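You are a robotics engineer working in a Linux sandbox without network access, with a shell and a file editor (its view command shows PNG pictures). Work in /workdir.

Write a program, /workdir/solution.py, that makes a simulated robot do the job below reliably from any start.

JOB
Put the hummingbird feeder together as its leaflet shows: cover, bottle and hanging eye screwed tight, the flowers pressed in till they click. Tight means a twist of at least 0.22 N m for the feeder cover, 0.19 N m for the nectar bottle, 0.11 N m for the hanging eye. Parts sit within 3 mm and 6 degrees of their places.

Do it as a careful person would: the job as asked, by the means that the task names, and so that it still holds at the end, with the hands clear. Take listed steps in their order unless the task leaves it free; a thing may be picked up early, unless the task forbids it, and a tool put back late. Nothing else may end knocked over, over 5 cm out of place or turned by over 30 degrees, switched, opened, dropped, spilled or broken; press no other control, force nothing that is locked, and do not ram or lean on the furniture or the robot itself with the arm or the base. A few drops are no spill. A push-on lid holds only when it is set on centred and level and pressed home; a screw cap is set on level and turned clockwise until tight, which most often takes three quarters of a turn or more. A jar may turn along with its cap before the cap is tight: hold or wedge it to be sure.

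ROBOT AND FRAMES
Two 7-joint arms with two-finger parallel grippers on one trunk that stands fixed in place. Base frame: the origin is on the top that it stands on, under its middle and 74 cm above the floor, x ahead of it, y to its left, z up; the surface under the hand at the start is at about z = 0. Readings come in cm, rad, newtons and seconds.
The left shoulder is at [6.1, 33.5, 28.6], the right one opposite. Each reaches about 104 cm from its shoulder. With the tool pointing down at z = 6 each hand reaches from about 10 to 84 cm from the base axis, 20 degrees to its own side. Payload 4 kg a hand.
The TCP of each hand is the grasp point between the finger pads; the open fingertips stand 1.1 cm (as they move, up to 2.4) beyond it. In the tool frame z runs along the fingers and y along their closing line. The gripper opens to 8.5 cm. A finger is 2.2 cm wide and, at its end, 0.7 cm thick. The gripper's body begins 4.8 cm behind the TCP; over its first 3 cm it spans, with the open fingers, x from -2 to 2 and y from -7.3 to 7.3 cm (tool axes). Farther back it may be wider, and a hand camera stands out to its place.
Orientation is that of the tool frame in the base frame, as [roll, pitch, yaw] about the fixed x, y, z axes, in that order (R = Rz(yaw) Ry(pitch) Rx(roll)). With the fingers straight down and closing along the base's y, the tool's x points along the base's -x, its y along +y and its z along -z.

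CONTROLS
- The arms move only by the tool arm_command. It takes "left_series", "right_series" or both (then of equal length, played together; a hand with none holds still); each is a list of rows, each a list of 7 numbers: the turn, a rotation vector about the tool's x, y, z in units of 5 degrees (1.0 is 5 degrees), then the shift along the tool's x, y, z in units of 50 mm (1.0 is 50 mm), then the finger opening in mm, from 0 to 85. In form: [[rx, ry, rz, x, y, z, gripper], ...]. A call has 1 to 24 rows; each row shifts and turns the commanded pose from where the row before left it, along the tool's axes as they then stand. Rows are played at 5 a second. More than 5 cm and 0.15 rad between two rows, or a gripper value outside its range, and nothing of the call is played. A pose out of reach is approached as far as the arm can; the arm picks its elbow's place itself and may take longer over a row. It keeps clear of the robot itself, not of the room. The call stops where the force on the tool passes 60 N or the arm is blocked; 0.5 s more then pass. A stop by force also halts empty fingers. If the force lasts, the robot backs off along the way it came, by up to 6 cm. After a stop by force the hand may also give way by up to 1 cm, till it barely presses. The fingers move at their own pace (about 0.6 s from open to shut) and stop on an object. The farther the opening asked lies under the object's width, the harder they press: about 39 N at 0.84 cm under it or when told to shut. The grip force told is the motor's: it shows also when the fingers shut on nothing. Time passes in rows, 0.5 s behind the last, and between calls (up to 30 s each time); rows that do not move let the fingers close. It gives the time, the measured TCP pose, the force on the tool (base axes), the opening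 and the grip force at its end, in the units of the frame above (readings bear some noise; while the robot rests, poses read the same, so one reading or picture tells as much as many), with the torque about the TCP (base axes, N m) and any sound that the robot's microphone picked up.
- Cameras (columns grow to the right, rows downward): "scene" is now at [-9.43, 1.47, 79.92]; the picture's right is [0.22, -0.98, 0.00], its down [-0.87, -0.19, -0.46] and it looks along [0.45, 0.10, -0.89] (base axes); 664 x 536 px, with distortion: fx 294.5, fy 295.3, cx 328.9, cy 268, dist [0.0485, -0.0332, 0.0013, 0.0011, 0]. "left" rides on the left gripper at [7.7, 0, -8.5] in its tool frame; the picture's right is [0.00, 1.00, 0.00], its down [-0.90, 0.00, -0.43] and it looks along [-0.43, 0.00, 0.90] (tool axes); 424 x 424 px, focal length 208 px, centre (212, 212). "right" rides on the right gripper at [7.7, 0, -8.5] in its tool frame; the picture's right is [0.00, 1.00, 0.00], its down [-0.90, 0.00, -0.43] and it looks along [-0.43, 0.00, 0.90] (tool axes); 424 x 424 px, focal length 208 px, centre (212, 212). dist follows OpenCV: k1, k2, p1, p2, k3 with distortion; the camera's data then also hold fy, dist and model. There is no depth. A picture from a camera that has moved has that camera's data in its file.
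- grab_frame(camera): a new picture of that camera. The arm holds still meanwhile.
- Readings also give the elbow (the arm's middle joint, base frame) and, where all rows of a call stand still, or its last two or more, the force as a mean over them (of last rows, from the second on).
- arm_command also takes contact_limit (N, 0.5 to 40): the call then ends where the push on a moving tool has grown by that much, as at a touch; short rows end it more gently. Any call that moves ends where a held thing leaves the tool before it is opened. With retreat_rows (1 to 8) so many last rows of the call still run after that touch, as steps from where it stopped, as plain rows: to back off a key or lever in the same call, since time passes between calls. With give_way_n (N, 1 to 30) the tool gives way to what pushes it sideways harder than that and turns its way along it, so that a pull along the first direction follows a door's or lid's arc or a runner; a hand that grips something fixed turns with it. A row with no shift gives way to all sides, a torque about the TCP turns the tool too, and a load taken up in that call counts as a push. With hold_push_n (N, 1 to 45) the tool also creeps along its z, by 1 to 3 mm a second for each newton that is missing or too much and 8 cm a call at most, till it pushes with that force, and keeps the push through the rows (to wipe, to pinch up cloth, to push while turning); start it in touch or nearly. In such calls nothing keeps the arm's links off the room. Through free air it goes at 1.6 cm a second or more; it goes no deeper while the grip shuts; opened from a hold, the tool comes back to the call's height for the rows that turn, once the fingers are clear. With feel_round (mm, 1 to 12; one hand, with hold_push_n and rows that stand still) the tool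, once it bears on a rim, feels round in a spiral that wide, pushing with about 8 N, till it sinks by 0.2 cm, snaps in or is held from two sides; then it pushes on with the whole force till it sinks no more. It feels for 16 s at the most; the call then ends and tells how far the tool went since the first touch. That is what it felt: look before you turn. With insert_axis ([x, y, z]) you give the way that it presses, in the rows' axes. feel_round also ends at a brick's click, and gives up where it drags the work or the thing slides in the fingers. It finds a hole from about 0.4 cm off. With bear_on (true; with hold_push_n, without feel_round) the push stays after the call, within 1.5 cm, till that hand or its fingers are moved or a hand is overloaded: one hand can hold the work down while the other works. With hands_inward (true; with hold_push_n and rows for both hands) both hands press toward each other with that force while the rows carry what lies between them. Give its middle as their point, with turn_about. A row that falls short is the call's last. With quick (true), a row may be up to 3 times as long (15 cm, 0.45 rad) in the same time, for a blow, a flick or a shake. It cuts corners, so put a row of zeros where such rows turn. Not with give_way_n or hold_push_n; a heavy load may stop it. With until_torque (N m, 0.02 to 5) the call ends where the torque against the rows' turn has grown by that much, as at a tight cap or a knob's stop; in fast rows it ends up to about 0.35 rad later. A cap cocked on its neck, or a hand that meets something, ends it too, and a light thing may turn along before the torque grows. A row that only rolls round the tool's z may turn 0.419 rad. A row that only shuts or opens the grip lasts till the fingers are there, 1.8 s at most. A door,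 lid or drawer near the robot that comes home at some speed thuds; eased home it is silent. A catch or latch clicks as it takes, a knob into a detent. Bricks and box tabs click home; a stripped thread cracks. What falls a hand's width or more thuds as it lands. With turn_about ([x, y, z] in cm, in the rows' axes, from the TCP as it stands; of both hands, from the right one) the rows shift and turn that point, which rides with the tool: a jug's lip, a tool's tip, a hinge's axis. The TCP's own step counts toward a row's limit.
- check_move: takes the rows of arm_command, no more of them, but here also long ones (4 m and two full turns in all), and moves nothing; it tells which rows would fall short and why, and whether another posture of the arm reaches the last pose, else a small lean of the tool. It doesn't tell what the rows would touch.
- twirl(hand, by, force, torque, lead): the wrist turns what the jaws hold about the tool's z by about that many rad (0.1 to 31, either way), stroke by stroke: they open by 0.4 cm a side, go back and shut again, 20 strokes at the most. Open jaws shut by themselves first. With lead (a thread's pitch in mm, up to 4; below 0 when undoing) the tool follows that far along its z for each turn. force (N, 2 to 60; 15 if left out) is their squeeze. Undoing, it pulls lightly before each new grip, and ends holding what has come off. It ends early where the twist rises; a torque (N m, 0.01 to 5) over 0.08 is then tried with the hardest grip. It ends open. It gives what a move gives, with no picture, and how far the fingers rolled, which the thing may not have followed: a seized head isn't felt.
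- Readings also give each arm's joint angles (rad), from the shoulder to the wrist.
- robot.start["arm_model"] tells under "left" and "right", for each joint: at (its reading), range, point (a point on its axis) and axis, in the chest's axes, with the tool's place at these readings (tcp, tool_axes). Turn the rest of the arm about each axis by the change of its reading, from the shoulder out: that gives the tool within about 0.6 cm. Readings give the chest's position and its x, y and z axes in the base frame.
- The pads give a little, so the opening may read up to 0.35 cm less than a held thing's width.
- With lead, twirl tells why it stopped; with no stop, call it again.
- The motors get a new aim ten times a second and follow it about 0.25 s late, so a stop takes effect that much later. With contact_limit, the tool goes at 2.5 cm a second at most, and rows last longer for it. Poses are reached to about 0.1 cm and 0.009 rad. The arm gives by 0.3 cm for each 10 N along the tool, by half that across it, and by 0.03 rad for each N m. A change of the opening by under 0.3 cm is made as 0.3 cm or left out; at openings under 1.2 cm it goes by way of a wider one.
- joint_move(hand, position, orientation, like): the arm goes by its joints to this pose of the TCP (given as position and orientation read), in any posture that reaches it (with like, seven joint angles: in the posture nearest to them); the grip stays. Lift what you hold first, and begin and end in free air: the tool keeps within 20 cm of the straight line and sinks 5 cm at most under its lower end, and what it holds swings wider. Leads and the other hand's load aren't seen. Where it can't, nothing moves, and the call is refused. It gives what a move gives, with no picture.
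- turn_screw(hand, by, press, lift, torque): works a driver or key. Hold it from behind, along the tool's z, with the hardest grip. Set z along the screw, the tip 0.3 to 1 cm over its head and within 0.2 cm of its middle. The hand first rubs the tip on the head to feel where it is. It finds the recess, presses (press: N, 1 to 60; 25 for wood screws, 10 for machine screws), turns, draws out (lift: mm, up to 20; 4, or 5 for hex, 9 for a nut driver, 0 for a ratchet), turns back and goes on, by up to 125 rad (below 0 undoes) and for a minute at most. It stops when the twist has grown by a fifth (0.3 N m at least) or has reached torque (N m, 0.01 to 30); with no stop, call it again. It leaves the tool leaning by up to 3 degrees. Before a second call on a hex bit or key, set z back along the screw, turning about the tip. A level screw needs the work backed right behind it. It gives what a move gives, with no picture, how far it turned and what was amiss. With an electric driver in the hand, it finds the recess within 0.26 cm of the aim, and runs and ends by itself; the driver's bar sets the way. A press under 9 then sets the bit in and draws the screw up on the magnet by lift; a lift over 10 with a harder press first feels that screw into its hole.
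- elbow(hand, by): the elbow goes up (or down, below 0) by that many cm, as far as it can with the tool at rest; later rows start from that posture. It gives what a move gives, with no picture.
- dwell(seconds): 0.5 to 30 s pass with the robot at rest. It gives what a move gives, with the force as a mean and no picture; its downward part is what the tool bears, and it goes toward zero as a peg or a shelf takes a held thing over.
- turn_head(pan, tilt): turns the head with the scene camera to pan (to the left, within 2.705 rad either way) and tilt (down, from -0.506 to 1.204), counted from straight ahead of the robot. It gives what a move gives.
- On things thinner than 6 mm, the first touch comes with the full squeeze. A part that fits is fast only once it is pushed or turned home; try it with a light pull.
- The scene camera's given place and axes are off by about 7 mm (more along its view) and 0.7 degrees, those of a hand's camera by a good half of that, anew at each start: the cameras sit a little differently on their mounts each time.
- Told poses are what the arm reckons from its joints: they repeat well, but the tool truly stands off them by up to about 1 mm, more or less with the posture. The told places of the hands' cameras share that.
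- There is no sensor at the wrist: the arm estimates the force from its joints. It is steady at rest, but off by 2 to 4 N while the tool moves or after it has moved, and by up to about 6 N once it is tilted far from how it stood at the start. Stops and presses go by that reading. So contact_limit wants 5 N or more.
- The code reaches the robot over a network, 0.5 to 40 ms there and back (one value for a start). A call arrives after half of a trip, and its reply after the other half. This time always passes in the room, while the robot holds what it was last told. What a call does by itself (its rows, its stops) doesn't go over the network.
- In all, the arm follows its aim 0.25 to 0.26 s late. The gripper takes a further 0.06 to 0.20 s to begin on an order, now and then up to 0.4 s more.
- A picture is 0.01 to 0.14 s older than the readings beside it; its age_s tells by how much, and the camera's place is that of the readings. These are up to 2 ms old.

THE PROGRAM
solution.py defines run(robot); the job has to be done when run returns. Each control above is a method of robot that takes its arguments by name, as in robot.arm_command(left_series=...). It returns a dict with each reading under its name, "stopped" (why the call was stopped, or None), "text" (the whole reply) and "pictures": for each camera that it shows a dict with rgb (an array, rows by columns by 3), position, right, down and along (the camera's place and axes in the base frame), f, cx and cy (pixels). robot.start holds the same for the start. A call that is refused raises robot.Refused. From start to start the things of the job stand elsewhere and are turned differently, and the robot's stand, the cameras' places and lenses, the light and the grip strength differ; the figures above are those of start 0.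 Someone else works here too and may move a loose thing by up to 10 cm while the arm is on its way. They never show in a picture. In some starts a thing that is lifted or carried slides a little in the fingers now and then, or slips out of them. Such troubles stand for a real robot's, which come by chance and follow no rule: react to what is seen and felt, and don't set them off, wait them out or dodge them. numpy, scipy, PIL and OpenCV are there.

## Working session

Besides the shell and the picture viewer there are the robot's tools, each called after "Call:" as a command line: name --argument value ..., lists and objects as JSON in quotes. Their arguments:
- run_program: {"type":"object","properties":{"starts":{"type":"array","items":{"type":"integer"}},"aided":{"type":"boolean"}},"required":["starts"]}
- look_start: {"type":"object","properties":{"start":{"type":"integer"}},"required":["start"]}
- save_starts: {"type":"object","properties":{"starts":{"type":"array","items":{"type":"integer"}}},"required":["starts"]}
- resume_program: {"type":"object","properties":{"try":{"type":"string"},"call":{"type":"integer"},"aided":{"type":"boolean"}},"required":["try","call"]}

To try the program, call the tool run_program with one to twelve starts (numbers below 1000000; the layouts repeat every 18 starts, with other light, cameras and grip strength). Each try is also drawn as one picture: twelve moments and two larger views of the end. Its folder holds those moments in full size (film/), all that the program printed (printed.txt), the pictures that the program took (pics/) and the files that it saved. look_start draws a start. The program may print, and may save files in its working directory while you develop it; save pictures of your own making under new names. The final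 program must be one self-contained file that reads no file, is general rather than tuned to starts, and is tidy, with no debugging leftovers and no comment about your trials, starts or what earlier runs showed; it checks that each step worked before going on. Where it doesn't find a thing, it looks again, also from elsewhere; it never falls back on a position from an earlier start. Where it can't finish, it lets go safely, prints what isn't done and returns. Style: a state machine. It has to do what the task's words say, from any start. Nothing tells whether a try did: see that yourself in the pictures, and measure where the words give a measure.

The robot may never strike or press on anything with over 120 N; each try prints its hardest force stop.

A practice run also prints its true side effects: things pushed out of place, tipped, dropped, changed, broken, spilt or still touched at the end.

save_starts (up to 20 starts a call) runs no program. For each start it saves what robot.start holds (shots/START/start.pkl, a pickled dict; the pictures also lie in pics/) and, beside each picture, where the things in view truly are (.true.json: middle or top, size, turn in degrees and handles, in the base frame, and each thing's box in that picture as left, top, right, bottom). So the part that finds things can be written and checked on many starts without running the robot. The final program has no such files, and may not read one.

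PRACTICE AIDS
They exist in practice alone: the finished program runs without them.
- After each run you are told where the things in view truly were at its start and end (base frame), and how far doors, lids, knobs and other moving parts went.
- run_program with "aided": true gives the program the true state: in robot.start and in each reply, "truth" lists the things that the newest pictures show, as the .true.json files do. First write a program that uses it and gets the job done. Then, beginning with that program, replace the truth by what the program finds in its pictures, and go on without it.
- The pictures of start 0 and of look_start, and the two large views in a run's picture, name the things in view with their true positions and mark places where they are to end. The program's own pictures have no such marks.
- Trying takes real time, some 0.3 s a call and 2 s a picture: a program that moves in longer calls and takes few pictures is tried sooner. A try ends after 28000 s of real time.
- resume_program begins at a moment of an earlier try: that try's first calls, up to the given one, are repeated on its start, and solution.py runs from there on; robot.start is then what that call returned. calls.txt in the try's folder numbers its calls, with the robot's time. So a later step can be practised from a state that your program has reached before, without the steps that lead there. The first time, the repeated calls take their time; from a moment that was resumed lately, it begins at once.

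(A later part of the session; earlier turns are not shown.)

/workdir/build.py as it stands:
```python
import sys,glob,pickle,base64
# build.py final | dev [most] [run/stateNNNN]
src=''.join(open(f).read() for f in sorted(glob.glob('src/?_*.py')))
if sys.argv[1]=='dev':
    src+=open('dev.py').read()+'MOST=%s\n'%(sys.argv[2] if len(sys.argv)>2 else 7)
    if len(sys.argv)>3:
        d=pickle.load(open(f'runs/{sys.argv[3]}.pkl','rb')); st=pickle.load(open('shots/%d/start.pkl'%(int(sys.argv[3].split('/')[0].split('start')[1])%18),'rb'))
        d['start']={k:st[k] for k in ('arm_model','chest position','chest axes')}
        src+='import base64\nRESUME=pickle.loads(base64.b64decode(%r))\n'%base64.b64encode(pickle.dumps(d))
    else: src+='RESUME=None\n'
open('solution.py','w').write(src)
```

Call:
run_program --starts '[4]' --aided true

```text
start 4: the program ran to its end; ended at 535 s after 297 calls; force stops 0; side effects: none; picture: runs/023_start4/film.png
truly, at the start (base frame, cm): perch ring middle [42.5, 29.5, 1.4], turned -90.0 degrees; ant moat middle [38.9, -17.2, 2.0], turned -90.0 degrees; feeder cover middle [20.6, -21.5, 2.6], turned -33.0 degrees; feeding flower middle [19.8, 23.3, 2.1], turned 99.0 degrees; feeding flower middle [25.6, -0.3, 2.1], turned 0.0 degrees; feeding flower middle [27.3, 36.7, 2.1], turned 55.0 degrees; feeding flower middle [25.6, 21.8, 2.1], turned -58.0 degrees; feeding flower middle [19.5, 38.3, 2.1], turned -89.0 degrees; nectar bottle middle [47.4, -24.0, 9.3], turned -90.0 degrees; hanging eye middle [47.6, -16.2, 1.6], turned -124.0 degrees; folded teal t-shirt middle [44.0, -41.3, 3.1], turned -89.0 degrees; nectar basin middle [31.4, 8.5, 2.6], turned -90.0 degrees; folded blue t-shirt middle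 [43.8, -41.0, 1.0], turned -91.0 degrees; teal board middle [35.9, 6.0, 1.3], turned -90.0 degrees; hummingbird feeder leaflet middle [63.3, 6.0, 13.3], turned -90.0 degrees; wooden tray middle [24.0, -38.0, 1.6], turned -90.0 degrees
truly, at the end (base frame, cm): perch ring middle [31.5, 8.5, 2.0], turned -175.0 degrees; ant moat middle [38.9, -17.2, 2.0], turned -90.0 degrees; feeder cover middle [31.5, 8.6, 5.0], turned -22.0 degrees; feeding flower middle [34.8, 5.8, 4.7], turned 96.0 degrees; feeding flower middle [29.9, 4.6, 4.7], turned -1.0 degrees; feeding flower middle [27.3, 36.7, 2.1], turned 55.0 degrees; feeding flower middle [30.5, 12.8, 4.7], turned -45.0 degrees; feeding flower middle [27.2, 8.9, 4.7], turned -65.0 degrees; nectar bottle middle [47.4, -24.0, 9.3], turned -90.0 degrees; hanging eye middle [47.7, -16.2, 1.6], turned -124.0 degrees; dryer ball middle [24.7, 49.5, 3.2], turned -90.0 degrees; wash basket middle [36.9, 54.0, 2.8], turned -90.0 degrees; orange t-shirt middle [41.9, 53.2, 3.8], its own corners (two of the hem, then the upper outer ends) [[40.4, 51.2, 0.5], [41.2, 56.3, 0.6], [38.4, 61.6, 0.5], [47.0, 48.6, 0.5]], the middle of its top edge [41.5, 55.8, 7.4], 18% lying open; wooden tray middle [24.0, -38.0, 1.6], turned -90.0 degrees; folded teal t-shirt middle [44.0, -41.3, 3.1], turned -89.0 degrees; folded blue t-shirt middle [43.8, -41.0, 1.0], turned -91.0 degrees
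st 0.80 tool z [ 0. -0. -1.] to feeder
[194 358s]   seen flower [25.56 -0.37  2.1 ] lean 0 ERR [-0.04 -0.07  0.  ] t0 moved 0.04 score 0.63
[196 359s]   seen flower [25.57 -0.38  2.1 ] lean 0 ERR [-0.03 -0.08 -0.  ] t0 moved 0.03 score 0.63
[204 367s]   gap 2.44
[206 368s]   held flower [25.66 -0.38  6.27] lean 1 ERR [ 0.06 -0.08 -0.03] t0 change [ 0.08  0.06 -0.  ] 0.2 deg
[208 370s]   held flower [29.95  4.35  9.57] lean 0 ERR [ 0.05 -0.15 -0.03] t1 change [-0.02  0.   -0.01] 0.1 deg
[208 370s]   seen feeder [31.49  8.4   2.59] lean 0 ERR [-0.01 -0.1  -0.01] t0 moved 0.07 score 0.71
[210 370s]   held flower [29.88  4.45  7.64] lean 0 ERR [ 0.08 -0.05  0.04] t1 change [-0.    0.02 -0.02] 0.2 deg
[213 377s]    ! heard: snap
[213 377s]    push 22  rows 10 d [ 0.04 -0.01 -0.14] F [-2.8 -3.4 21.6] Tz 0.24 
[214 377s]   pressed [0.16] at [ 0.06 -0.01  0.02] tool z [ 0.01  0.01 -1.  ]
[216 380s] step: press the flowers in
[218 382s]   plan right flower tilt 0.00 h 1.98 cost 0.26 tool z [ 0.  0. -1.] to feeder
[218 382s]   seen flower [25.61 21.69  2.1 ] lean 0 ERR [ 0.01 -0.11  0.  ] t0 moved 0.04 score 0.65
[220 383s]   seen flower [25.65 21.7   2.09] lean 0 ERR [ 0.05 -0.1  -0.01] t0 moved 0.04 score 0.66
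[228 391s]   gap 2.44
[230 392s]   held flower [25.75 21.72  6.24] lean 0 ERR [ 0.05 -0.08 -0.06] t1 change [ 0.05  0.04 -0.01] 0.1 deg
[232 394s]   held flower [24.74  6.97 11.06] lean 0 ERR [ 0.04 -0.03 -0.04] t1 change [ 0.03 -0.   -0.01] 0.1 deg
[232 394s]   seen feeder [31.42  8.38  2.57] lean 0 ERR [-0.08 -0.12 -0.03] t0 moved 0.09 score 0.63
[234 396s]   held flower [30.42 12.54  7.49] lean 0 ERR [ 0.02 -0.06 -0.01] t1 change [-0.04 -0.02 -0.02] 0.1 deg
[240 402s]    ! heard: snap
[241 404s]    push 22  rows 10 d [ 0.01  0.03 -0.03] F [-3.3 -4.2 20.9] Tz 0.14 
[243 408s]    push 33  rows 10 d [ 0.    0.03 -0.04] F [-4.9 -6.6 32.8] Tz 0.08 
[245 411s]    push 44  rows 10 d [ 0.05  0.14 -0.37] F [-6.9 -7.8 43.9] Tz 0.10 
[246 412s]   pressed [0.09] at [ 0.1   0.24 -0.33] tool z [ 0.    0.01 -1.  ]
[248 414s] setback: the right arm did not arrive: None
[248 414s] step: recover
[250 416s] step: look the table over
[271 459s] setback: the feeder is not in sight
[271 459s] step: recover
[273 463s] step: look the table over
[293 521s] setback: the feeder is not in sight
[297 535s] not done: press the flowers in, set the bottle in, screw the bottle tight, put the ant moat over the stud, set the hanging eye on, screw the hanging eye tight
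[297 535s] cpu 62.36
```

```bash
cd /workdir; ls; wc -l src/*.py dev.py build.py; cat last.sh; ./last.sh 200 | head -150
```

```text
build.py
dbg.py
dev.py
e.py
kin0.py
last.sh
lib0.py
lib1.py
m2.py
mk.sh
mont.py
pics
runs
shots
solution.py
src
start0
t1.py
t10.py
t11.py
t12.py
t13.py
t14.py
t2.py
t3.py
t4.py
t5.py
t6.py
t7.py
t8.py
t9.py
tmp
tools.py
vis0.py
vt.py
  106 src/a_head.py
  346 src/b_motion.py
  256 src/c_vision.py
  243 src/d_finding.py
  154 src/e_scene.py
  357 src/f_hands.py
  215 src/g_job.py
  114 dev.py
   11 build.py
 1802 total
#!/bin/bash
d=$(ls -d runs/* | tail -1); echo $d; cut -c1-${1:-260} $d/printed.txt; tail -1 $d/calls.txt
runs/023_start4
[0 0s] step: look the table over
[44 113s]   stock ring [42.55 29.39  1.39] lean 0 ERR [ 0.05 -0.11 -0.01] t0 0.55
[44 113s]   stock cover [ 20.55 -21.53   2.6 ] lean 0 ERR [-0.05 -0.03 -0.  ] t0 0.78
[44 113s]   stock bottle [ 47.32 -24.11   9.2 ] lean 0 ERR [-0.08 -0.11 -0.1 ] t0 0.45
[44 113s]   stock moat [ 38.62 -17.28   1.99] lean 0 ERR [-0.28 -0.08 -0.01] t0 0.72
[44 113s]   stock flower [19.85 23.2   2.1 ] lean 0 ERR [ 0.05 -0.1  -0.  ] t0 0.63
[44 113s]   stock flower [25.63 21.67  2.1 ] lean 0 ERR [ 0.03 -0.13  0.  ] t0 0.63
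[44 113s]   stock flower [25.58 -0.34  2.1 ] lean 0 ERR [-0.02 -0.04  0.  ] t0 0.62
[44 113s]   stock flower [27.36 36.59  2.1 ] lean 0 ERR [ 0.06 -0.11 -0.  ] t0 0.58
[44 113s]   stock flower [19.57 38.16  2.1 ] lean 0 ERR [ 0.07 -0.14 -0.  ] t0 0.57
[44 113s]   stock eye [ 47.53 -16.4    1.6 ] lean 101 ERR [-0.07 -0.2  -0.  ] t101 0.78
[44 113s] step: put the perch ring over the basin
[46 128s]   plan right perch ring tilt 0.00 h 0.60 cost 0.34 tool z [-0.  0. -1.] to feeder
[46 128s]   seen ring [42.51 29.37  1.37] lean 0 ERR [ 0.01 -0.13 -0.03] t0 moved 0.07 score 0.75
[48 129s]   seen ring [42.5  29.38  1.35] lean 0 ERR [ 0.   -0.12 -0.05] t0 moved 0.02 score 0.74
[53 135s]   gap 0.53
[55 136s]   held ring [42.75 29.1   5.49] lean 0 ERR [ 0.05 -0.1  -0.21] t0 change [-0.37 -0.04  0.07] 0.3 deg
[57 139s]   held ring [31.39  4.43  9.38] lean 0 ERR [-0.01 -0.17 -0.22] t1 change [-0.03  0.02 -0.03] 0.3 deg
[57 139s]   seen feeder [31.32  8.37  2.59] lean 0 ERR [-0.08 -0.13 -0.01] t0 moved 0.09 score 0.91
[59 141s]   held ring [31.4   8.41  6.39] lean 1 ERR [-0.   -0.19 -0.11] t0 change [ 0.01  0.03 -0.03] 0.5 deg
[66 150s]   lowered [-0.12] at [ 0.02 -0.05 -0.12] tool z [-0.01 -0.01 -1.  ]
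[70 153s]   seen feeder [31.28  8.37  2.59] lean 0 ERR [-0.12 -0.13 -0.01] t0 moved 0.04 score 0.79
[70 153s]   on feeder ring [31.29  8.37  1.93] lean 1 ERR [-0.11 -0.13 -0.07] t0 share 0.93
[70 153s] step: set the cover on
[75 178s]   plan left feeder cover tilt 0.00 h 2.60 cost 0.79 tool z [-0.  0. -1.] to feeder
[75 178s]   seen cover [ 20.71 -21.55   2.58] lean 0 ERR [ 0.11 -0.05 -0.02] t0 moved 0.17 score 0.79
[77 180s]   seen cover [ 20.71 -21.54   2.57] lean 0 ERR [ 0.11 -0.04 -0.03] t0 moved 0.01 score 0.75
[82 186s]   gap 4.16
[84 187s]   held cover [ 20.77 -21.62   6.71] lean 1 ERR [ 0.17 -0.02 -0.09] t0 change [-0.05 -0.06  0.04] 0.3 deg
[86 190s]   held cover [35.24  8.38 10.46] lean 0 ERR [ 0.14 -0.02 -0.04] t1 change [ 0.04 -0.03  0.01] 0.3 deg
[86 190s]   seen feeder [31.46  8.45  2.58] lean 0 ERR [ 0.06 -0.05 -0.02] t0 moved 0.21 score 0.78
[88 191s]   held cover [31.42  8.46  7.54] lean 0 ERR [ 0.12 -0.04 -0.06] t1 change [ 0.03  0.05 -0.01] 0.3 deg
[93 196s]   lowered [-0.04] at [ 0.01  0.03 -0.04] tool z [ 0.    0.01 -1.  ]
[95 198s] step: screw the cover tight
[100 229s]   plan right feeder cover tilt 0.00 h 2.60 cost 0.26 tool z [ 0. -0. -1.] to
[102 230s]   seen feeder [31.37  8.38  2.61] lean 1 ERR [-0.03 -0.12  0.01] t0 moved 0.13 score 0.71
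[102 230s]   on feeder cover [31.42  8.41  5.52] lean 1 ERR [ 0.02 -0.09  0.02] t0 share 0.88
[107 236s]   gap 4.12
[109 246s]    push 11  rows 14 d [-0.01  0.03 -0.35] F [-3.1  0.3 10. ] Tz 0.20 
[115 260s]    push 11  rows 20 d [ 0.08 -0.05 -0.17] F [-1.4  3.4  0.9] Tz 0.01 stopped in row 7 (right hand):
[116 261s]    push 11  rows 1 d [-0.01  0.04 -0.02] F [-1.1  0.3  7.9] Tz 0.67 
[119 263s]   turned 0.97
[122 270s]   seen feeder [31.39  8.41  2.6 ] lean 0 ERR [-0.01 -0.09 -0.  ] t0 moved 0.04 score 0.70
[122 270s] step: press the flowers in
[124 275s]   plan right flower tilt 0.30 h 1.98 cost 0.92 tool z [-0.17  0.24 -0.96] to feeder
[124 275s]   seen flower [19.54 38.19  2.1 ] lean 0 ERR [ 0.04 -0.11  0.  ] t0 moved 0.04 score 0.71
[126 276s]   seen flower [19.53 38.21  2.1 ] lean 0 ERR [ 0.03 -0.09 -0.  ] t0 moved 0.02 score 0.66
[130 282s]   gap 2.35
[132 283s]   held flower [19.37 38.16  6.25] lean 1 ERR [-0.03 -0.04  0.05] t0 change [ 0.13 -0.05 -0.01] 1.3 deg
[134 287s]   held flower [36.45 -0.36 12.25] lean 1 ERR [-0.05  0.04  0.05] t2 change [-0.01  0.03 -0.03] 0.5 deg
[134 287s]   seen feeder [31.42  8.39  2.6 ] lean 1 ERR [ 0.02 -0.11  0.  ] t0 moved 0.04 score 0.75
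[136 288s]   held flower [27.09  8.68  7.43] lean 0 ERR [-0.11 -0.02  0.13] t1 change [ 0.05 -0.03 -0.03] 0.3 deg
[143 296s]    ! heard: snap
[144 298s]    push 22  rows 10 d [ 0.01  0.02 -0.03] F [-6.  -1.6 22.2] Tz 0.27 
[146 301s]    push 33  rows 10 d [ 0.03  0.01 -0.18] F [-5.7 -5.  32.8] Tz 0.19 
[148 305s]    push 44  rows 10 d [ 0.01  0.05 -0.03] F [-7.6 -6.2 43.8] Tz 0.19 
[149 305s]   pressed [0.12] at [ 0.03  0.01 -0.08] tool z [-0.24  0.16 -0.96]
[153 310s]   plan right flower tilt 0.00 h 2.40 cost 0.06 tool z [-0.01 -0.01 -1.  ] to
[161 320s]    push 25  rows 10 d [ 0.    0.03 -0.04] F [-3.6 -5.1 25.5] Tz 0.14 
[163 323s]    push 44  rows 10 d [ 0.01  0.04 -0.06] F [-6.4 -9.1 43.4] Tz 0.07 
[165 325s] step: press the flowers in
[167 327s]   plan right flower tilt 0.00 h 1.98 cost 0.21 tool z [-0.  0. -1.] to feeder
[167 327s]   seen flower [19.82 23.29  2.1 ] lean 0 ERR [ 0.02 -0.01  0.  ] t0 moved 0.09 score 0.65
[169 328s]   seen flower [19.8  23.27  2.1 ] lean 0 ERR [-0.   -0.03 -0.  ] t0 moved 0.03 score 0.65
[176 335s]   gap 2.44
[178 336s]   held flower [19.77 23.27  6.21] lean 0 ERR [-0.03 -0.03  0.01] t0 change [ 0.03 -0.01 -0.  ] 0.2 deg
[180 339s]   held flower [38.71  5.78 10.41] lean 0 ERR [-0.09 -0.02  0.01] t1 change [-0.01 -0.02 -0.01] 0.2 deg
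[180 339s]   seen feeder [31.53  8.38  2.63] lean 1 ERR [ 0.03 -0.12  0.03] t0 moved 0.12 score 0.68
[182 340s]   held flower [34.91  5.66  7.63] lean 1 ERR [-0.09 -0.04  0.03] t1 change [-0.02  0.02  0.01] 0.1 deg
[189 349s]    ! heard: snap
[189 349s]    push 22  rows 10 d [-0.02  0.04 -0.13] F [-4.5 -1.9 21.7] Tz 0.18 
[190 350s]   pressed [0.18] at [-0.02  0.13  0.06] tool z [-0.01  0.   -1.  ]
[192 353s] step: press the flowers in
[194 358s]   plan right flower tilt 0.00 h 1.98 cost 0.80 tool z [ 0. -0. -1.] to feeder
[194 358s]   seen flower [25.56 -0.37  2.1 ] lean 0 ERR [-0.04 -0.07  0.  ] t0 moved 0.04 score 0.63
[196 359s]   seen flower [25.57 -0.38  2.1 ] lean 0 ERR [-0.03 -0.08 -0.  ] t0 moved 0.03 score 0.63
[204 367s]   gap 2.44
[206 368s]   held flower [25.66 -0.38  6.27] lean 1 ERR [ 0.06 -0.08 -0.03] t0 change [ 0.08  0.06 -0.  ] 0.2 deg
[208 370s]   held flower [29.95  4.35  9.57] lean 0 ERR [ 0.05 -0.15 -0.03] t1 change [-0.02  0.   -0.01] 0.1 deg
[208 370s]   seen feeder [31.49  8.4   2.59] lean 0 ERR [-0.01 -0.1  -0.01] t0 moved 0.07 score 0.71
[210 370s]   held flower [29.88  4.45  7.64] lean 0 ERR [ 0.08 -0.05  0.04] t1 change [-0.    0.02 -0.02] 0.2 deg
[213 377s]    ! heard: snap
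[213 377s]    push 22  rows 10 d [ 0.04 -0.01 -0.14] F [-2.8 -3.4 21.6] Tz 0.24 
[214 377s]   pressed [0.16] at [ 0.06 -0.01  0.02] tool z [ 0.01  0.01 -1.  ]
[216 380s] step: press the flowers in
[218 382s]   plan right flower tilt 0.00 h 1.98 cost 0.26 tool z [ 0.  0. -1.] to feeder
[218 382s]   seen flower [25.61 21.69  2.1 ] lean 0 ERR [ 0.01 -0.11  0.  ] t0 moved 0.04 score 0.65
[220 383s]   seen flower [25.65 21.7   2.09] lean 0 ERR [ 0.05 -0.1  -0.01] t0 moved 0.04 score 0.66
[228 391s]   gap 2.44
[230 392s]   held flower [25.75 21.72  6.24] lean 0 ERR [ 0.05 -0.08 -0.06] t1 change [ 0.05  0.04 -0.01] 0.1 deg
[232 394s]   held flower [24.74  6.97 11.06] lean 0 ERR [ 0.04 -0.03 -0.04] t1 change [ 0.03 -0.   -0.01] 0.1 deg
[232 394s]   seen feeder [31.42  8.38  2.57] lean 0 ERR [-0.08 -0.12 -0.03] t0 moved 0.09 score 0.63
[234 396s]   held flower [30.42 12.54  7.49] lean 0 ERR [ 0.02 -0.06 -0.01] t1 change [-0.04 -0.02 -0.02] 0.1 deg
[240 402s]    ! heard: snap
[241 404s]    push 22  rows 10 d [ 0.01  0.03 -0.03] F [-3.3 -4.2 20.9] Tz 0.14 
[243 408s]    push 33  rows 10 d [ 0.    0.03 -0.04] F [-4.9 -6.6 32.8] Tz 0.08 
[245 411s]    push 44  rows 10 d [ 0.05  0.14 -0.37] F [-6.9 -7.8 43.9] Tz 0.10 
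[246 412s]   pressed [0.09] at [ 0.1   0.24 -0.33] tool z [ 0.    0.01 -1.  ]
[248 414s] setback: the right arm did not arrive: None
[248 414s] step: recover
[250 416s] step: look the table over
[271 459s] setback: the feeder is not in sight
[271 459s] step: recover
[273 463s] step: look the table over
[293 521s] setback: the feeder is not in sight
[297 535s] not done: press the flowers in, set the bottle in, screw the bottle tight, put the ant moat over the stud, set the hanging eye on, screw the hanging eye tight
[297 535s] cpu 62.36
297 535.2 s arm_command
```

```bash
cd /workdir; cat src/a_head.py src/b_motion.py
```

```text
"""Puts a hummingbird feeder together: ring, cover, five flowers, bottle, ant moat, hanging eye.

Lengths are in cm, angles in rad, forces in N; places are in the robot's base frame.
"""
from collections import Counter
from copy import copy
from dataclasses import dataclass, replace
from enum import Enum

import cv2
import numpy as np
from scipy.linalg import block_diag
from scipy.spatial.transform import Rotation

UP = np.array([0.0, 0.0, 1.0])
TURN = 2 * np.pi
TABLE_TOP = 0.0
BOARD_TOP = 0.9
BOARD_HALF = np.array([17.0, 35.0])


class Setback(Exception):
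    """A step did not work out; the state machine looks again and repeats it."""


class NoWay(Setback):
    """The arm finds no free way to a pose; it has not moved."""


# ---------------------------------------------------------------- geometry

def vec(*values):
    return np.array(values, float)


def unit(v):
    return v / np.linalg.norm(v, axis=-1, keepdims=True)


def rot(rotvec):
    return Rotation.from_rotvec(rotvec).as_matrix()


def rotvec(matrix):
    return Rotation.from_matrix(matrix).as_rotvec()


def heading(angle):
    return np.stack([np.cos(angle), np.sin(angle), np.zeros_like(angle)], -1)


def bearing(v):
    return np.arctan2(v[..., 1], v[..., 0])


def wrap(angle, period=TURN):
    return (angle + period / 2) % period - period / 2


def flat_distance(a, b):
    return np.linalg.norm(a[..., :2] - b[..., :2], axis=-1)


def tool_axes(azimuth, tilt=0.0):
    """Tool pointing down with its camera toward `azimuth`, then tilted so that the camera rises."""
    return rot(UP * azimuth) @ np.diag([1.0, -1.0, -1.0]) @ rot([0.0, tilt, 0.0])


@dataclass
class Pose:
    p: np.ndarray
    R: np.ndarray

    def __matmul__(self, other):
        return Pose(self.p + self.R @ other.p, self.R @ other.R)

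    def inverse(self):
        return Pose(-self.R.T @ self.p, self.R.T)

    def place(self, points):
        return np.asarray(points) @ self.R.T + self.p

    def moved(self, shift):
        return Pose(self.p + shift, self.R)

    def turned(self, turn, about=None):
        about = self.p if about is None else about
        return Pose(about + rot(turn) @ (self.p - about), rot(turn) @ self.R)

    @property
    def axis(self):
        return self.R[:, 2]

    @property
    def lean(self):
        return np.arccos(np.clip(self.R[2, 2], -1, 1))


def line(start, goal, step=4.0, turn_step=0.13):
    """Poses that lead straight from `start` (left out) to `goal`."""
    turn = rotvec(goal.R @ start.R.T)
    count = int(np.ceil(max(np.linalg.norm(goal.p - start.p) / step, np.linalg.norm(turn) / turn_step, 1)))
    return [Pose(start.p + (goal.p - start.p) * s, rot(turn * s) @ start.R)
            for s in np.arange(1, count + 1) / count]


# ---------------------------------------------------------------- the robot's body and the room

NO_LOAD = np.empty((0, 4))


def finger_tip(gap):
    """How far the fingertips stand beyond the TCP at this opening."""
    return np.sqrt(5.715 ** 2 - (gap / 2 - 0.55) ** 2) - 3.255


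def finger_spheres(gap):
    """Rows of x, y, z, radius in the tool frame that fill the two pads."""
    tip, y = finger_tip(gap), gap / 2
    one = [(x, y + dy, tip, 0.0) for x in (-1.1, 0.0, 1.1) for dy in (0.0, 0.7)]
    one += [(x, y + 0.62, tip - back, 0.62) for x in (-0.5, 0.5) for back in (1.0, 2.0, 3.2)]
    return np.vstack([one, np.array(one) * [1, -1, 1, 1]])


def hand_spheres(gap):
    """The same for the knuckles, the gripper's body, the cameras and the wrist."""
    side = [(0, gap / 2 + 1.9, finger_tip(gap) - 4.8, 1.3), (0, gap / 4 + 3.3, -6.5, 1.5),
            (0, 2, -6.8, 2), (0, 1.5, -9, 2.5), (-5.2, 1.5, -9.3, 0.9), (-5.2, 1.5, -11, 0.9),
            (8.9, 0.6, -9.3, 0.9), (7, 0.6, -9.2, 0.9), (8.9, 0.6, -11, 0.9), (6.5, 3.3, -15.3, 1.7)]
    middle = [(0, 0, -12, 3.8), (5, 0, -13, 2.5), (0, 0, -17, 4.2), (0, 0, -22, 4.4), (0, 0, -27, 4.8)]
    return np.vstack([side, np.array(side) * [1, -1, 1, 1], middle])


class Chain:
    """Kinematics of one arm; every method takes a batch of postures or poses."""

    def __init__(self, model, origin, axes):
        chest = np.array(axes, float).T
        self.home = np.array(model['at'])
        self.low, self.high = np.array(model['range']).T
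        self.points = np.array(model['point']) @ chest.T + origin
        self.axes = unit(np.array(model['axis']) @ chest.T)
        self.skew = np.array([np.cross(np.eye(3), axis) for axis in self.axes])
        self.tool = Pose(chest @ model['tcp'] + origin, chest @ np.array(model['tool_axes']).T)

    def forward(self, q):
        """TCP places, tool axes, and a point on and the direction of every joint's axis."""
        q = np.atleast_2d(q)
        R, shift = np.tile(np.eye(3), (len(q), 1, 1)), np.zeros((len(q), 3))
        points, axes = np.empty((2, len(q), 7, 3))
        for j, skew in enumerate(self.skew):
            points[:, j], axes[:, j] = R @ self.points[j] + shift, R @ self.axes[j]
            angle = (q[:, j] - self.home[j])[:, None, None]
            R = R @ (np.eye(3) + np.sin(angle) * skew + (1 - np.cos(angle)) * (skew @ skew))
            shift = points[:, j] - R @ self.points[j]
        return R @ self.tool.p + shift, R @ self.tool.R, points, axes

    def step(self, q, p, R, drift=0.0, damping=1e-5):
        """Least change of the joints toward the poses (as the arm itself does it), and the miss before it."""
        tcp, tool, points, axes = self.forward(q)
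        miss = np.hstack([(p - tcp) / 100, rotvec(R @ tool.transpose(0, 2, 1))])
        Jt = np.concatenate([np.cross(axes, tcp[:, None] - points) / 100, axes], 2)
        J = Jt.transpose(0, 2, 1)
        drift = np.broadcast_to(drift, q.shape)[..., None]
        change = (Jt @ np.linalg.solve(J @ Jt + damping * np.eye(6), miss[..., None] - J @ drift) + drift)[..., 0]
        return change / np.maximum(1, np.abs(change).max(1, keepdims=True) / 0.4), np.linalg.norm(miss, axis=1)

    def solve(self, p, R):
        """Postures with the elbow high and the joints off their ends; NaN where a pose is out of reach."""
        q = np.tile(vec(0, 0.6, 0, 1.7, 0, 0.9, 0), (len(p), 1))
        q[:, 0] = bearing(p - 31 * R[:, :, 2] - self.points[0]) * np.sign(self.axes[0, 2])
        for k in range(50):
            drift = np.maximum(self.low + 0.5 - q, 0) - np.maximum(q - self.high + 0.5, 0)
            drift[:, 2] -= 0.3 * q[:, 2]
            change, miss = self.step(q, p, R, drift * (k < 42), 1e-3)
            q = wrap(q + change)
            q[:, 1::2] = np.clip(q[:, 1::2], self.low[1::2], self.high[1::2])
        return np.where(miss[:, None] < 2e-3, q, np.nan)

    def follow(self, q, path):
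        """The postures that the arm takes when it runs through `path` from the posture q."""
        q, postures = np.atleast_2d(q), np.full((len(path), 7), np.nan)
        for k, pose in enumerate(path):
            for _ in range(3):
                change, miss = self.step(q, pose.p[None], pose.R[None])
                q = q + change
            if not miss[0] < 2e-3 or (q < self.low - 0.02).any() or (q > self.high + 0.02).any():
                break
            postures[k] = q[0]
        return postures

    def slack(self, q):
        """Least way that a joint has left to its end, or to a stretched elbow or wrist."""
        ends = np.minimum(q - self.low, self.high - q).min(-1)
        return np.nan_to_num(np.minimum(ends, np.abs(q[..., [3, 5]]).min(-1) - 0.25), nan=-1.0)

    def link_spheres(self, q):
        """Spheres along the upper arm and the forearm, in the base frame."""
        _, _, points, _ = self.forward(q)
        shoulder, elbow, wrist = points[:, 1:2], points[:, 3:4], points[:, 5:6]
        share = np.linspace(0.25, 1, 5)[None, :, None]
        centres = np.hstack([shoulder + (elbow - shoulder) * share, elbow + (wrist - elbow) * share])
        return np.concatenate([centres, np.full(centres.shape[:2] + (1,), 5.3)], 2)


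def spheres_at(spheres, p, R):
    """Tool-frame spheres carried to a batch of poses."""
    centres = spheres[:, :3] @ R.transpose(0, 2, 1) + p[:, None]
    return np.concatenate([centres, np.broadcast_to(spheres[:, 3:], centres.shape[:2] + (1,))], 2)


def block(centre, top, half=(0.0, 0.0), radius=0.0):
    """An obstacle that stands on the table: a box with rounded corners, or a cylinder."""
    return (centre[0], centre[1], half[0], half[1], radius, top)


def clearance(spheres, blocks):
    """Least gap between each set of spheres and the blocks or the table."""
    blocks = np.array(blocks)
    centre, radius = spheres[..., None, :3], spheres[..., None, 3]
    beside = np.linalg.norm(np.maximum(np.abs(centre[..., :2] - blocks[:, :2]) - blocks[:, 2:4], 0), axis=-1)
    beside, above = beside - blocks[:, 4], centre[..., 2] - blocks[:, 5]
    inside = np.where((beside <= 0) & (above < 0), above, 0)
    gap = np.hypot(np.maximum(beside, 0), np.maximum(above, 0)) + inside - radius
    return np.minimum(gap.min(-1), spheres[..., 2] - spheres[..., 3] - TABLE_TOP).min(-1)


class Link:
    """The connection to the robot; keeps the newest readings."""

    def __init__(self, robot):
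        self.robot, self.last = robot, robot.start

    def call(self, control, **arguments):
        try:
            reply = getattr(self.robot, control)(**arguments)
        except self.robot.Refused as refusal:
            raise Setback(f'{control} was refused: {refusal}')
        if 'left_position' in reply:
            self.last = reply
        return reply


class Arm:
    """One arm with its gripper and camera. All moves start from the measured pose."""

    def __init__(self, link, side, obstacles):
        start, outward = link.last, 1 if side == 'left' else -1
        self.link, self.side, self.obstacles = link, side, obstacles
        self.chain = Chain(start['arm_model'][side], start['chest position'], start['chest axes'])
        self.parking = Pose(vec(23, 58 * outward, 32), tool_axes(np.pi + 0.3 * outward))
        self.parked_posture = self.chain.solve(self.parking.p[None], self.parking.R[None])[0]
        self.camera = Camera()
        self.other = None
        self.opening = 8.5
        self.load = NO_LOAD

    def reading(self, name):
        return np.array(self.link.last[f'{self.side}_{name}'], float)

    @property
    def pose(self):
        return Pose(self.reading('position'), Rotation.from_euler('xyz', self.reading('orientation')).as_matrix())

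    @property
    def joints(self):
        return self.reading('joint angles')

    @property
    def gap(self):
        return float(self.reading('finger_gap'))

    @property
    def is_parked(self):
        return np.linalg.norm(self.pose.p - self.parking.p) < 3

    def look(self):
        picture = self.link.call('grab_frame', camera=self.side)['pictures'][self.side]
        return View(picture, self.camera, self.pose, self.gap)

    # ---- moves

    def play(self, path, **options):
        """Runs through the poses; returns the reply to the last call."""
        rows, before = [], self.pose
        for pose in path:
            step = before.inverse() @ pose
            rows.append([*(np.degrees(rotvec(step.R)) / 5), *(step.p / 5), self.opening * 10])
            before = pose
        for first in range(0, len(rows), 24):
            series = np.round(rows[first:first + 24], 5).tolist()
            reply = self.link.call('arm_command', **{self.side + '_series': series}, **options)
            if reply['stopped']:
                break
        if len(self.load) and self.gap < 0.2:
            raise Setback('the part slipped out of the fingers')
        return reply

    def run(self, path):
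        """A move through free air, which has to arrive."""
        reply = self.play(path)
        if reply['stopped'] or np.linalg.norm(self.pose.p - path[-1].p) > 1.2:
            raise Setback(f'the {self.side} arm did not arrive: {reply["stopped"]}')

    def go(self, goal, step=2.5):
        self.run(line(self.pose, goal, step))

    def shift(self, by, step=2.5):
        self.go(self.pose.moved(by), step)

    def settle(self, goal, tolerance=0.04):
        """Goes to a near goal and works off what friction in the joints leaves of the way."""
        for gain in (1, 1, 0.7, 0.5, 0.5, 0.5):
            here = self.pose
            miss = np.r_[goal.p - here.p, rotvec(goal.R @ here.R.T)]
            if np.linalg.norm(miss * [1, 1, 0.5, 4, 4, 4]) < tolerance:
                break
            self.go(nudged(here, gain * miss), 1.5)

    def touch(self, goal, force=6.0, step=0.25):
        """Moves slowly toward the goal until the tool meets something; tells whether it did."""
        return bool(self.play(line(self.pose, goal, step), contact_limit=force)['stopped'])

    def hold_still(self, rows, **options):
        return self.play([self.pose] * rows, **options)

    def ease_off(self, force):
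        """Takes back what the arm has given under a downward push."""
        self.play([self.pose.moved(UP * force * (0.015 + 0.013 * self.pose.axis[2] ** 2))])

    def set_opening(self, opening):
        self.opening = opening
        self.hold_still(1)

    def roll_path(self, angle):
        here, count = self.pose, int(np.ceil(abs(angle) / 0.3))
        return [here.turned(here.axis * angle * k / count) for k in range(1, count + 1)]

    def roll_room(self, angle, blocks):
        """How much of a roll round the tool's axis the joints and the things about allow."""
        path = self.roll_path(angle)
        postures = self.chain.follow(self.joints, path)
        free = self.chain.slack(postures) > min(0.15, self.chain.slack(self.joints))
        free &= self.free_space(postures, blocks) > 0
        return angle * np.cumprod(free).mean()

    # ---- planning

    def free_space(self, q, blocks, gap=None, load=None, other_q=None):
        """Per posture, the least clearance; the bulky parts of the arm are given a wider berth."""
        gap = max(self.gap, self.opening) if gap is None else gap
        load = self.load if load is None else load
        other_q = self.other.joints if other_q is None else other_q
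        q = np.nan_to_num(np.atleast_2d(q))
        p, R, _, _ = self.chain.forward(q)
        fingers = spheres_at(np.vstack([finger_spheres(gap), load]), p, R)
        hand, links = spheres_at(hand_spheres(gap), p, R), self.chain.link_spheres(q)
        other_p, other_R, _, _ = self.other.chain.forward(other_q)
        other = np.hstack([spheres_at(hand_spheres(8.5), other_p, other_R), self.other.chain.link_spheres(other_q)])[0]
        body = np.hstack([hand, links])
        apart = np.linalg.norm(body[:, :, None, :3] - other[:, :3], axis=-1) - body[:, :, None, 3] - other[:, 3]
        trunk = [block(self.other.chain.points[0], 34, radius=5.5), block((0, 0), 80, radius=4)]
        own_base = block(self.chain.points[0], 34, radius=5.2)
        return np.min([clearance(fingers, blocks + trunk + [own_base]),
                       clearance(hand, blocks + trunk + [own_base]) - 0.4,
                       clearance(links, blocks + trunk) - 2, apart.min((1, 2)) - 2], 0)

    def rate(self, poses, blocks, gap, load=NO_LOAD):
        """For each pose a cost that is infinite where it can't be taken, with the other arm parked."""
        p, R = np.array([pose.p for pose in poses]), np.array([pose.R for pose in poses])
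        cost = np.full(len(poses), np.inf)
        free = clearance(spheres_at(np.vstack([finger_spheres(gap), hand_spheres(gap)]), p, R), blocks) > 0.05
        if free.any():
            q = self.chain.solve(p[free], R[free])
            slack, room = self.chain.slack(q), self.free_space(q, blocks, gap, load, self.other.parked_posture)
            effort = 2 * np.maximum(0.45 - slack, 0) + 0.3 * np.abs(q[:, 2]) + 2 * np.maximum(0.5 - room, 0)
            cost[free] = np.where((slack > 0.08) & (room > 0.05), effort, np.inf)
        return cost

    def passable(self, postures):
        """Whether a way keeps off the joints' ends and off things, except as near as its ends lie."""
        if self.chain.slack(postures).min() < min(0.04, self.chain.slack(postures[0]) - 0.01):
            return False
        room, (p, R, _, _) = self.free_space(postures, self.obstacles()), self.chain.forward(postures)
        ends = [room[k] + 0.2 * np.linalg.norm(p - p[k], axis=1) for k in (0, -1)]
        return bool((room >= np.minimum(1.5, np.minimum(*ends) - 0.2)).all())

    def swing(self, start, goal, twist):
        """Poses on an arc round the shoulder, along which the tool twists by about `twist` round the vertical."""
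        quaternion = Rotation.from_matrix(goal.R @ start.R.T).as_quat()
        twist += wrap(2 * np.arctan2(quaternion[2], quaternion[3]) - twist)
        rest = rotvec(rot(-UP * twist) @ goal.R @ start.R.T)
        base = self.chain.points[0] * [1, 1, 0]
        a, b = start.p - base, goal.p - base
        sweep, radii = wrap(bearing(b) - bearing(a)), (np.hypot(*a[:2]), np.hypot(*b[:2]))
        length = np.linalg.norm([sweep * max(radii), radii[1] - radii[0], b[2] - a[2]])
        count = int(np.ceil(max(length / 3.5, np.hypot(twist, np.linalg.norm(rest) * 1.2) / 0.135, 1)))
        return [Pose(base + heading(bearing(a) + sweep * s) * np.interp(s, (0, 1), radii) + UP * (a + (b - a) * s),
                     rot(UP * twist * s) @ rot(rest * s) @ start.R) for s in np.arange(1, count + 1) / count]

    def exits(self, pose, level):
        """Ways from the pose up to a level: straight, or first away from the shoulder or back along the tool."""
        outward = heading(bearing(pose.p - self.chain.points[0]))
        for first in (0 * UP, 9 * outward + 2 * UP, -6 * pose.axis, 16 * outward + 4 * UP):
            turning = pose.moved(first)
            top = turning.moved(UP * max(level - turning.p[2], 0))
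            yield top, line(pose, turning, 3.0)[:99 * first.any()] + line(turning, top, 3.0)[:99 * (level > turning.p[2])]

    def travel(self, goal, then=()):
        """Goes to the goal over a low free way, and arrives in a posture from which it can go on through `then`."""
        posture = self.chain.solve(goal.p[None], goal.R[None])[0]
        if np.isnan(posture).any():
            raise NoWay(f'the {self.side} arm does not reach there')
        start, q, onward = self.pose, self.joints, [pose for pair in zip([goal, *then], then) for pose in line(*pair)]
        lowest, by_joints = max(start.p[2], goal.p[2]), []
        for level in (0, lowest, lowest + 3, lowest + 7, lowest + 12, lowest + 18, lowest + 26):
            risings = [(top, path, np.vstack([q, self.chain.follow(q, path)])) for top, path in self.exits(start, level)]
            sinkings = [(top, ([goal] + path)[-2::-1], np.vstack([posture, self.chain.follow(posture, path)])[::-1])
                        for top, path in self.exits(goal, level)]
            for top, rise, rising in [way for way in risings if self.passable(way[2])]:
                for over, descent, sinking in [way for way in sinkings if self.passable(way[2])]:
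                    between = np.linspace(rising[-1], sinking[0], 30)
                    tools = self.chain.forward(between)[1]
                    twist = rotvec(tools[1:] @ tools[:-1].transpose(0, 2, 1))[:, 2].sum()
                    path = self.swing(top, over, twist) + descent
                    postures = np.vstack([rising, self.chain.follow(rising[-1], path)])
                    if self.passable(postures) and self.can_go_on(postures[-1], posture, onward):
                        return self.run(rise + path)
                    by_joints.append((rise, over, descent, sinking[0], np.vstack([rising, between, sinking])))
        for rise, over, descent, like, postures in by_joints:
            if self.passable(postures):
                if rise:
                    self.run(rise)
                self.link.call('joint_move', hand=self.side, position=over.p.tolist(), like=like.tolist(),
                               orientation=Rotation.from_matrix(over.R).as_euler('xyz').tolist())
                if np.linalg.norm(self.pose.p - over.p) > 1.2:
                    raise Setback(f'the {self.side} arm did not arrive')
                return self.run(descent or [goal])
        raise NoWay(f'no free way for the {self.side} arm')

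    def can_go_on(self, q, best, onward):
        """Whether the posture q serves about as well as the best one for the poses that follow."""
        postures = np.vstack([q, self.chain.follow(q, onward)])
        return (np.abs(q - best).max() < 0.9 and self.chain.slack(q) > min(0.25, self.chain.slack(best) - 0.05)
                and self.chain.slack(postures).min() > 0.06
                and clearance(self.chain.link_spheres(postures), self.obstacles()).min() > 1)

    def park(self):
        if not self.is_parked:
            self.travel(self.parking)
```

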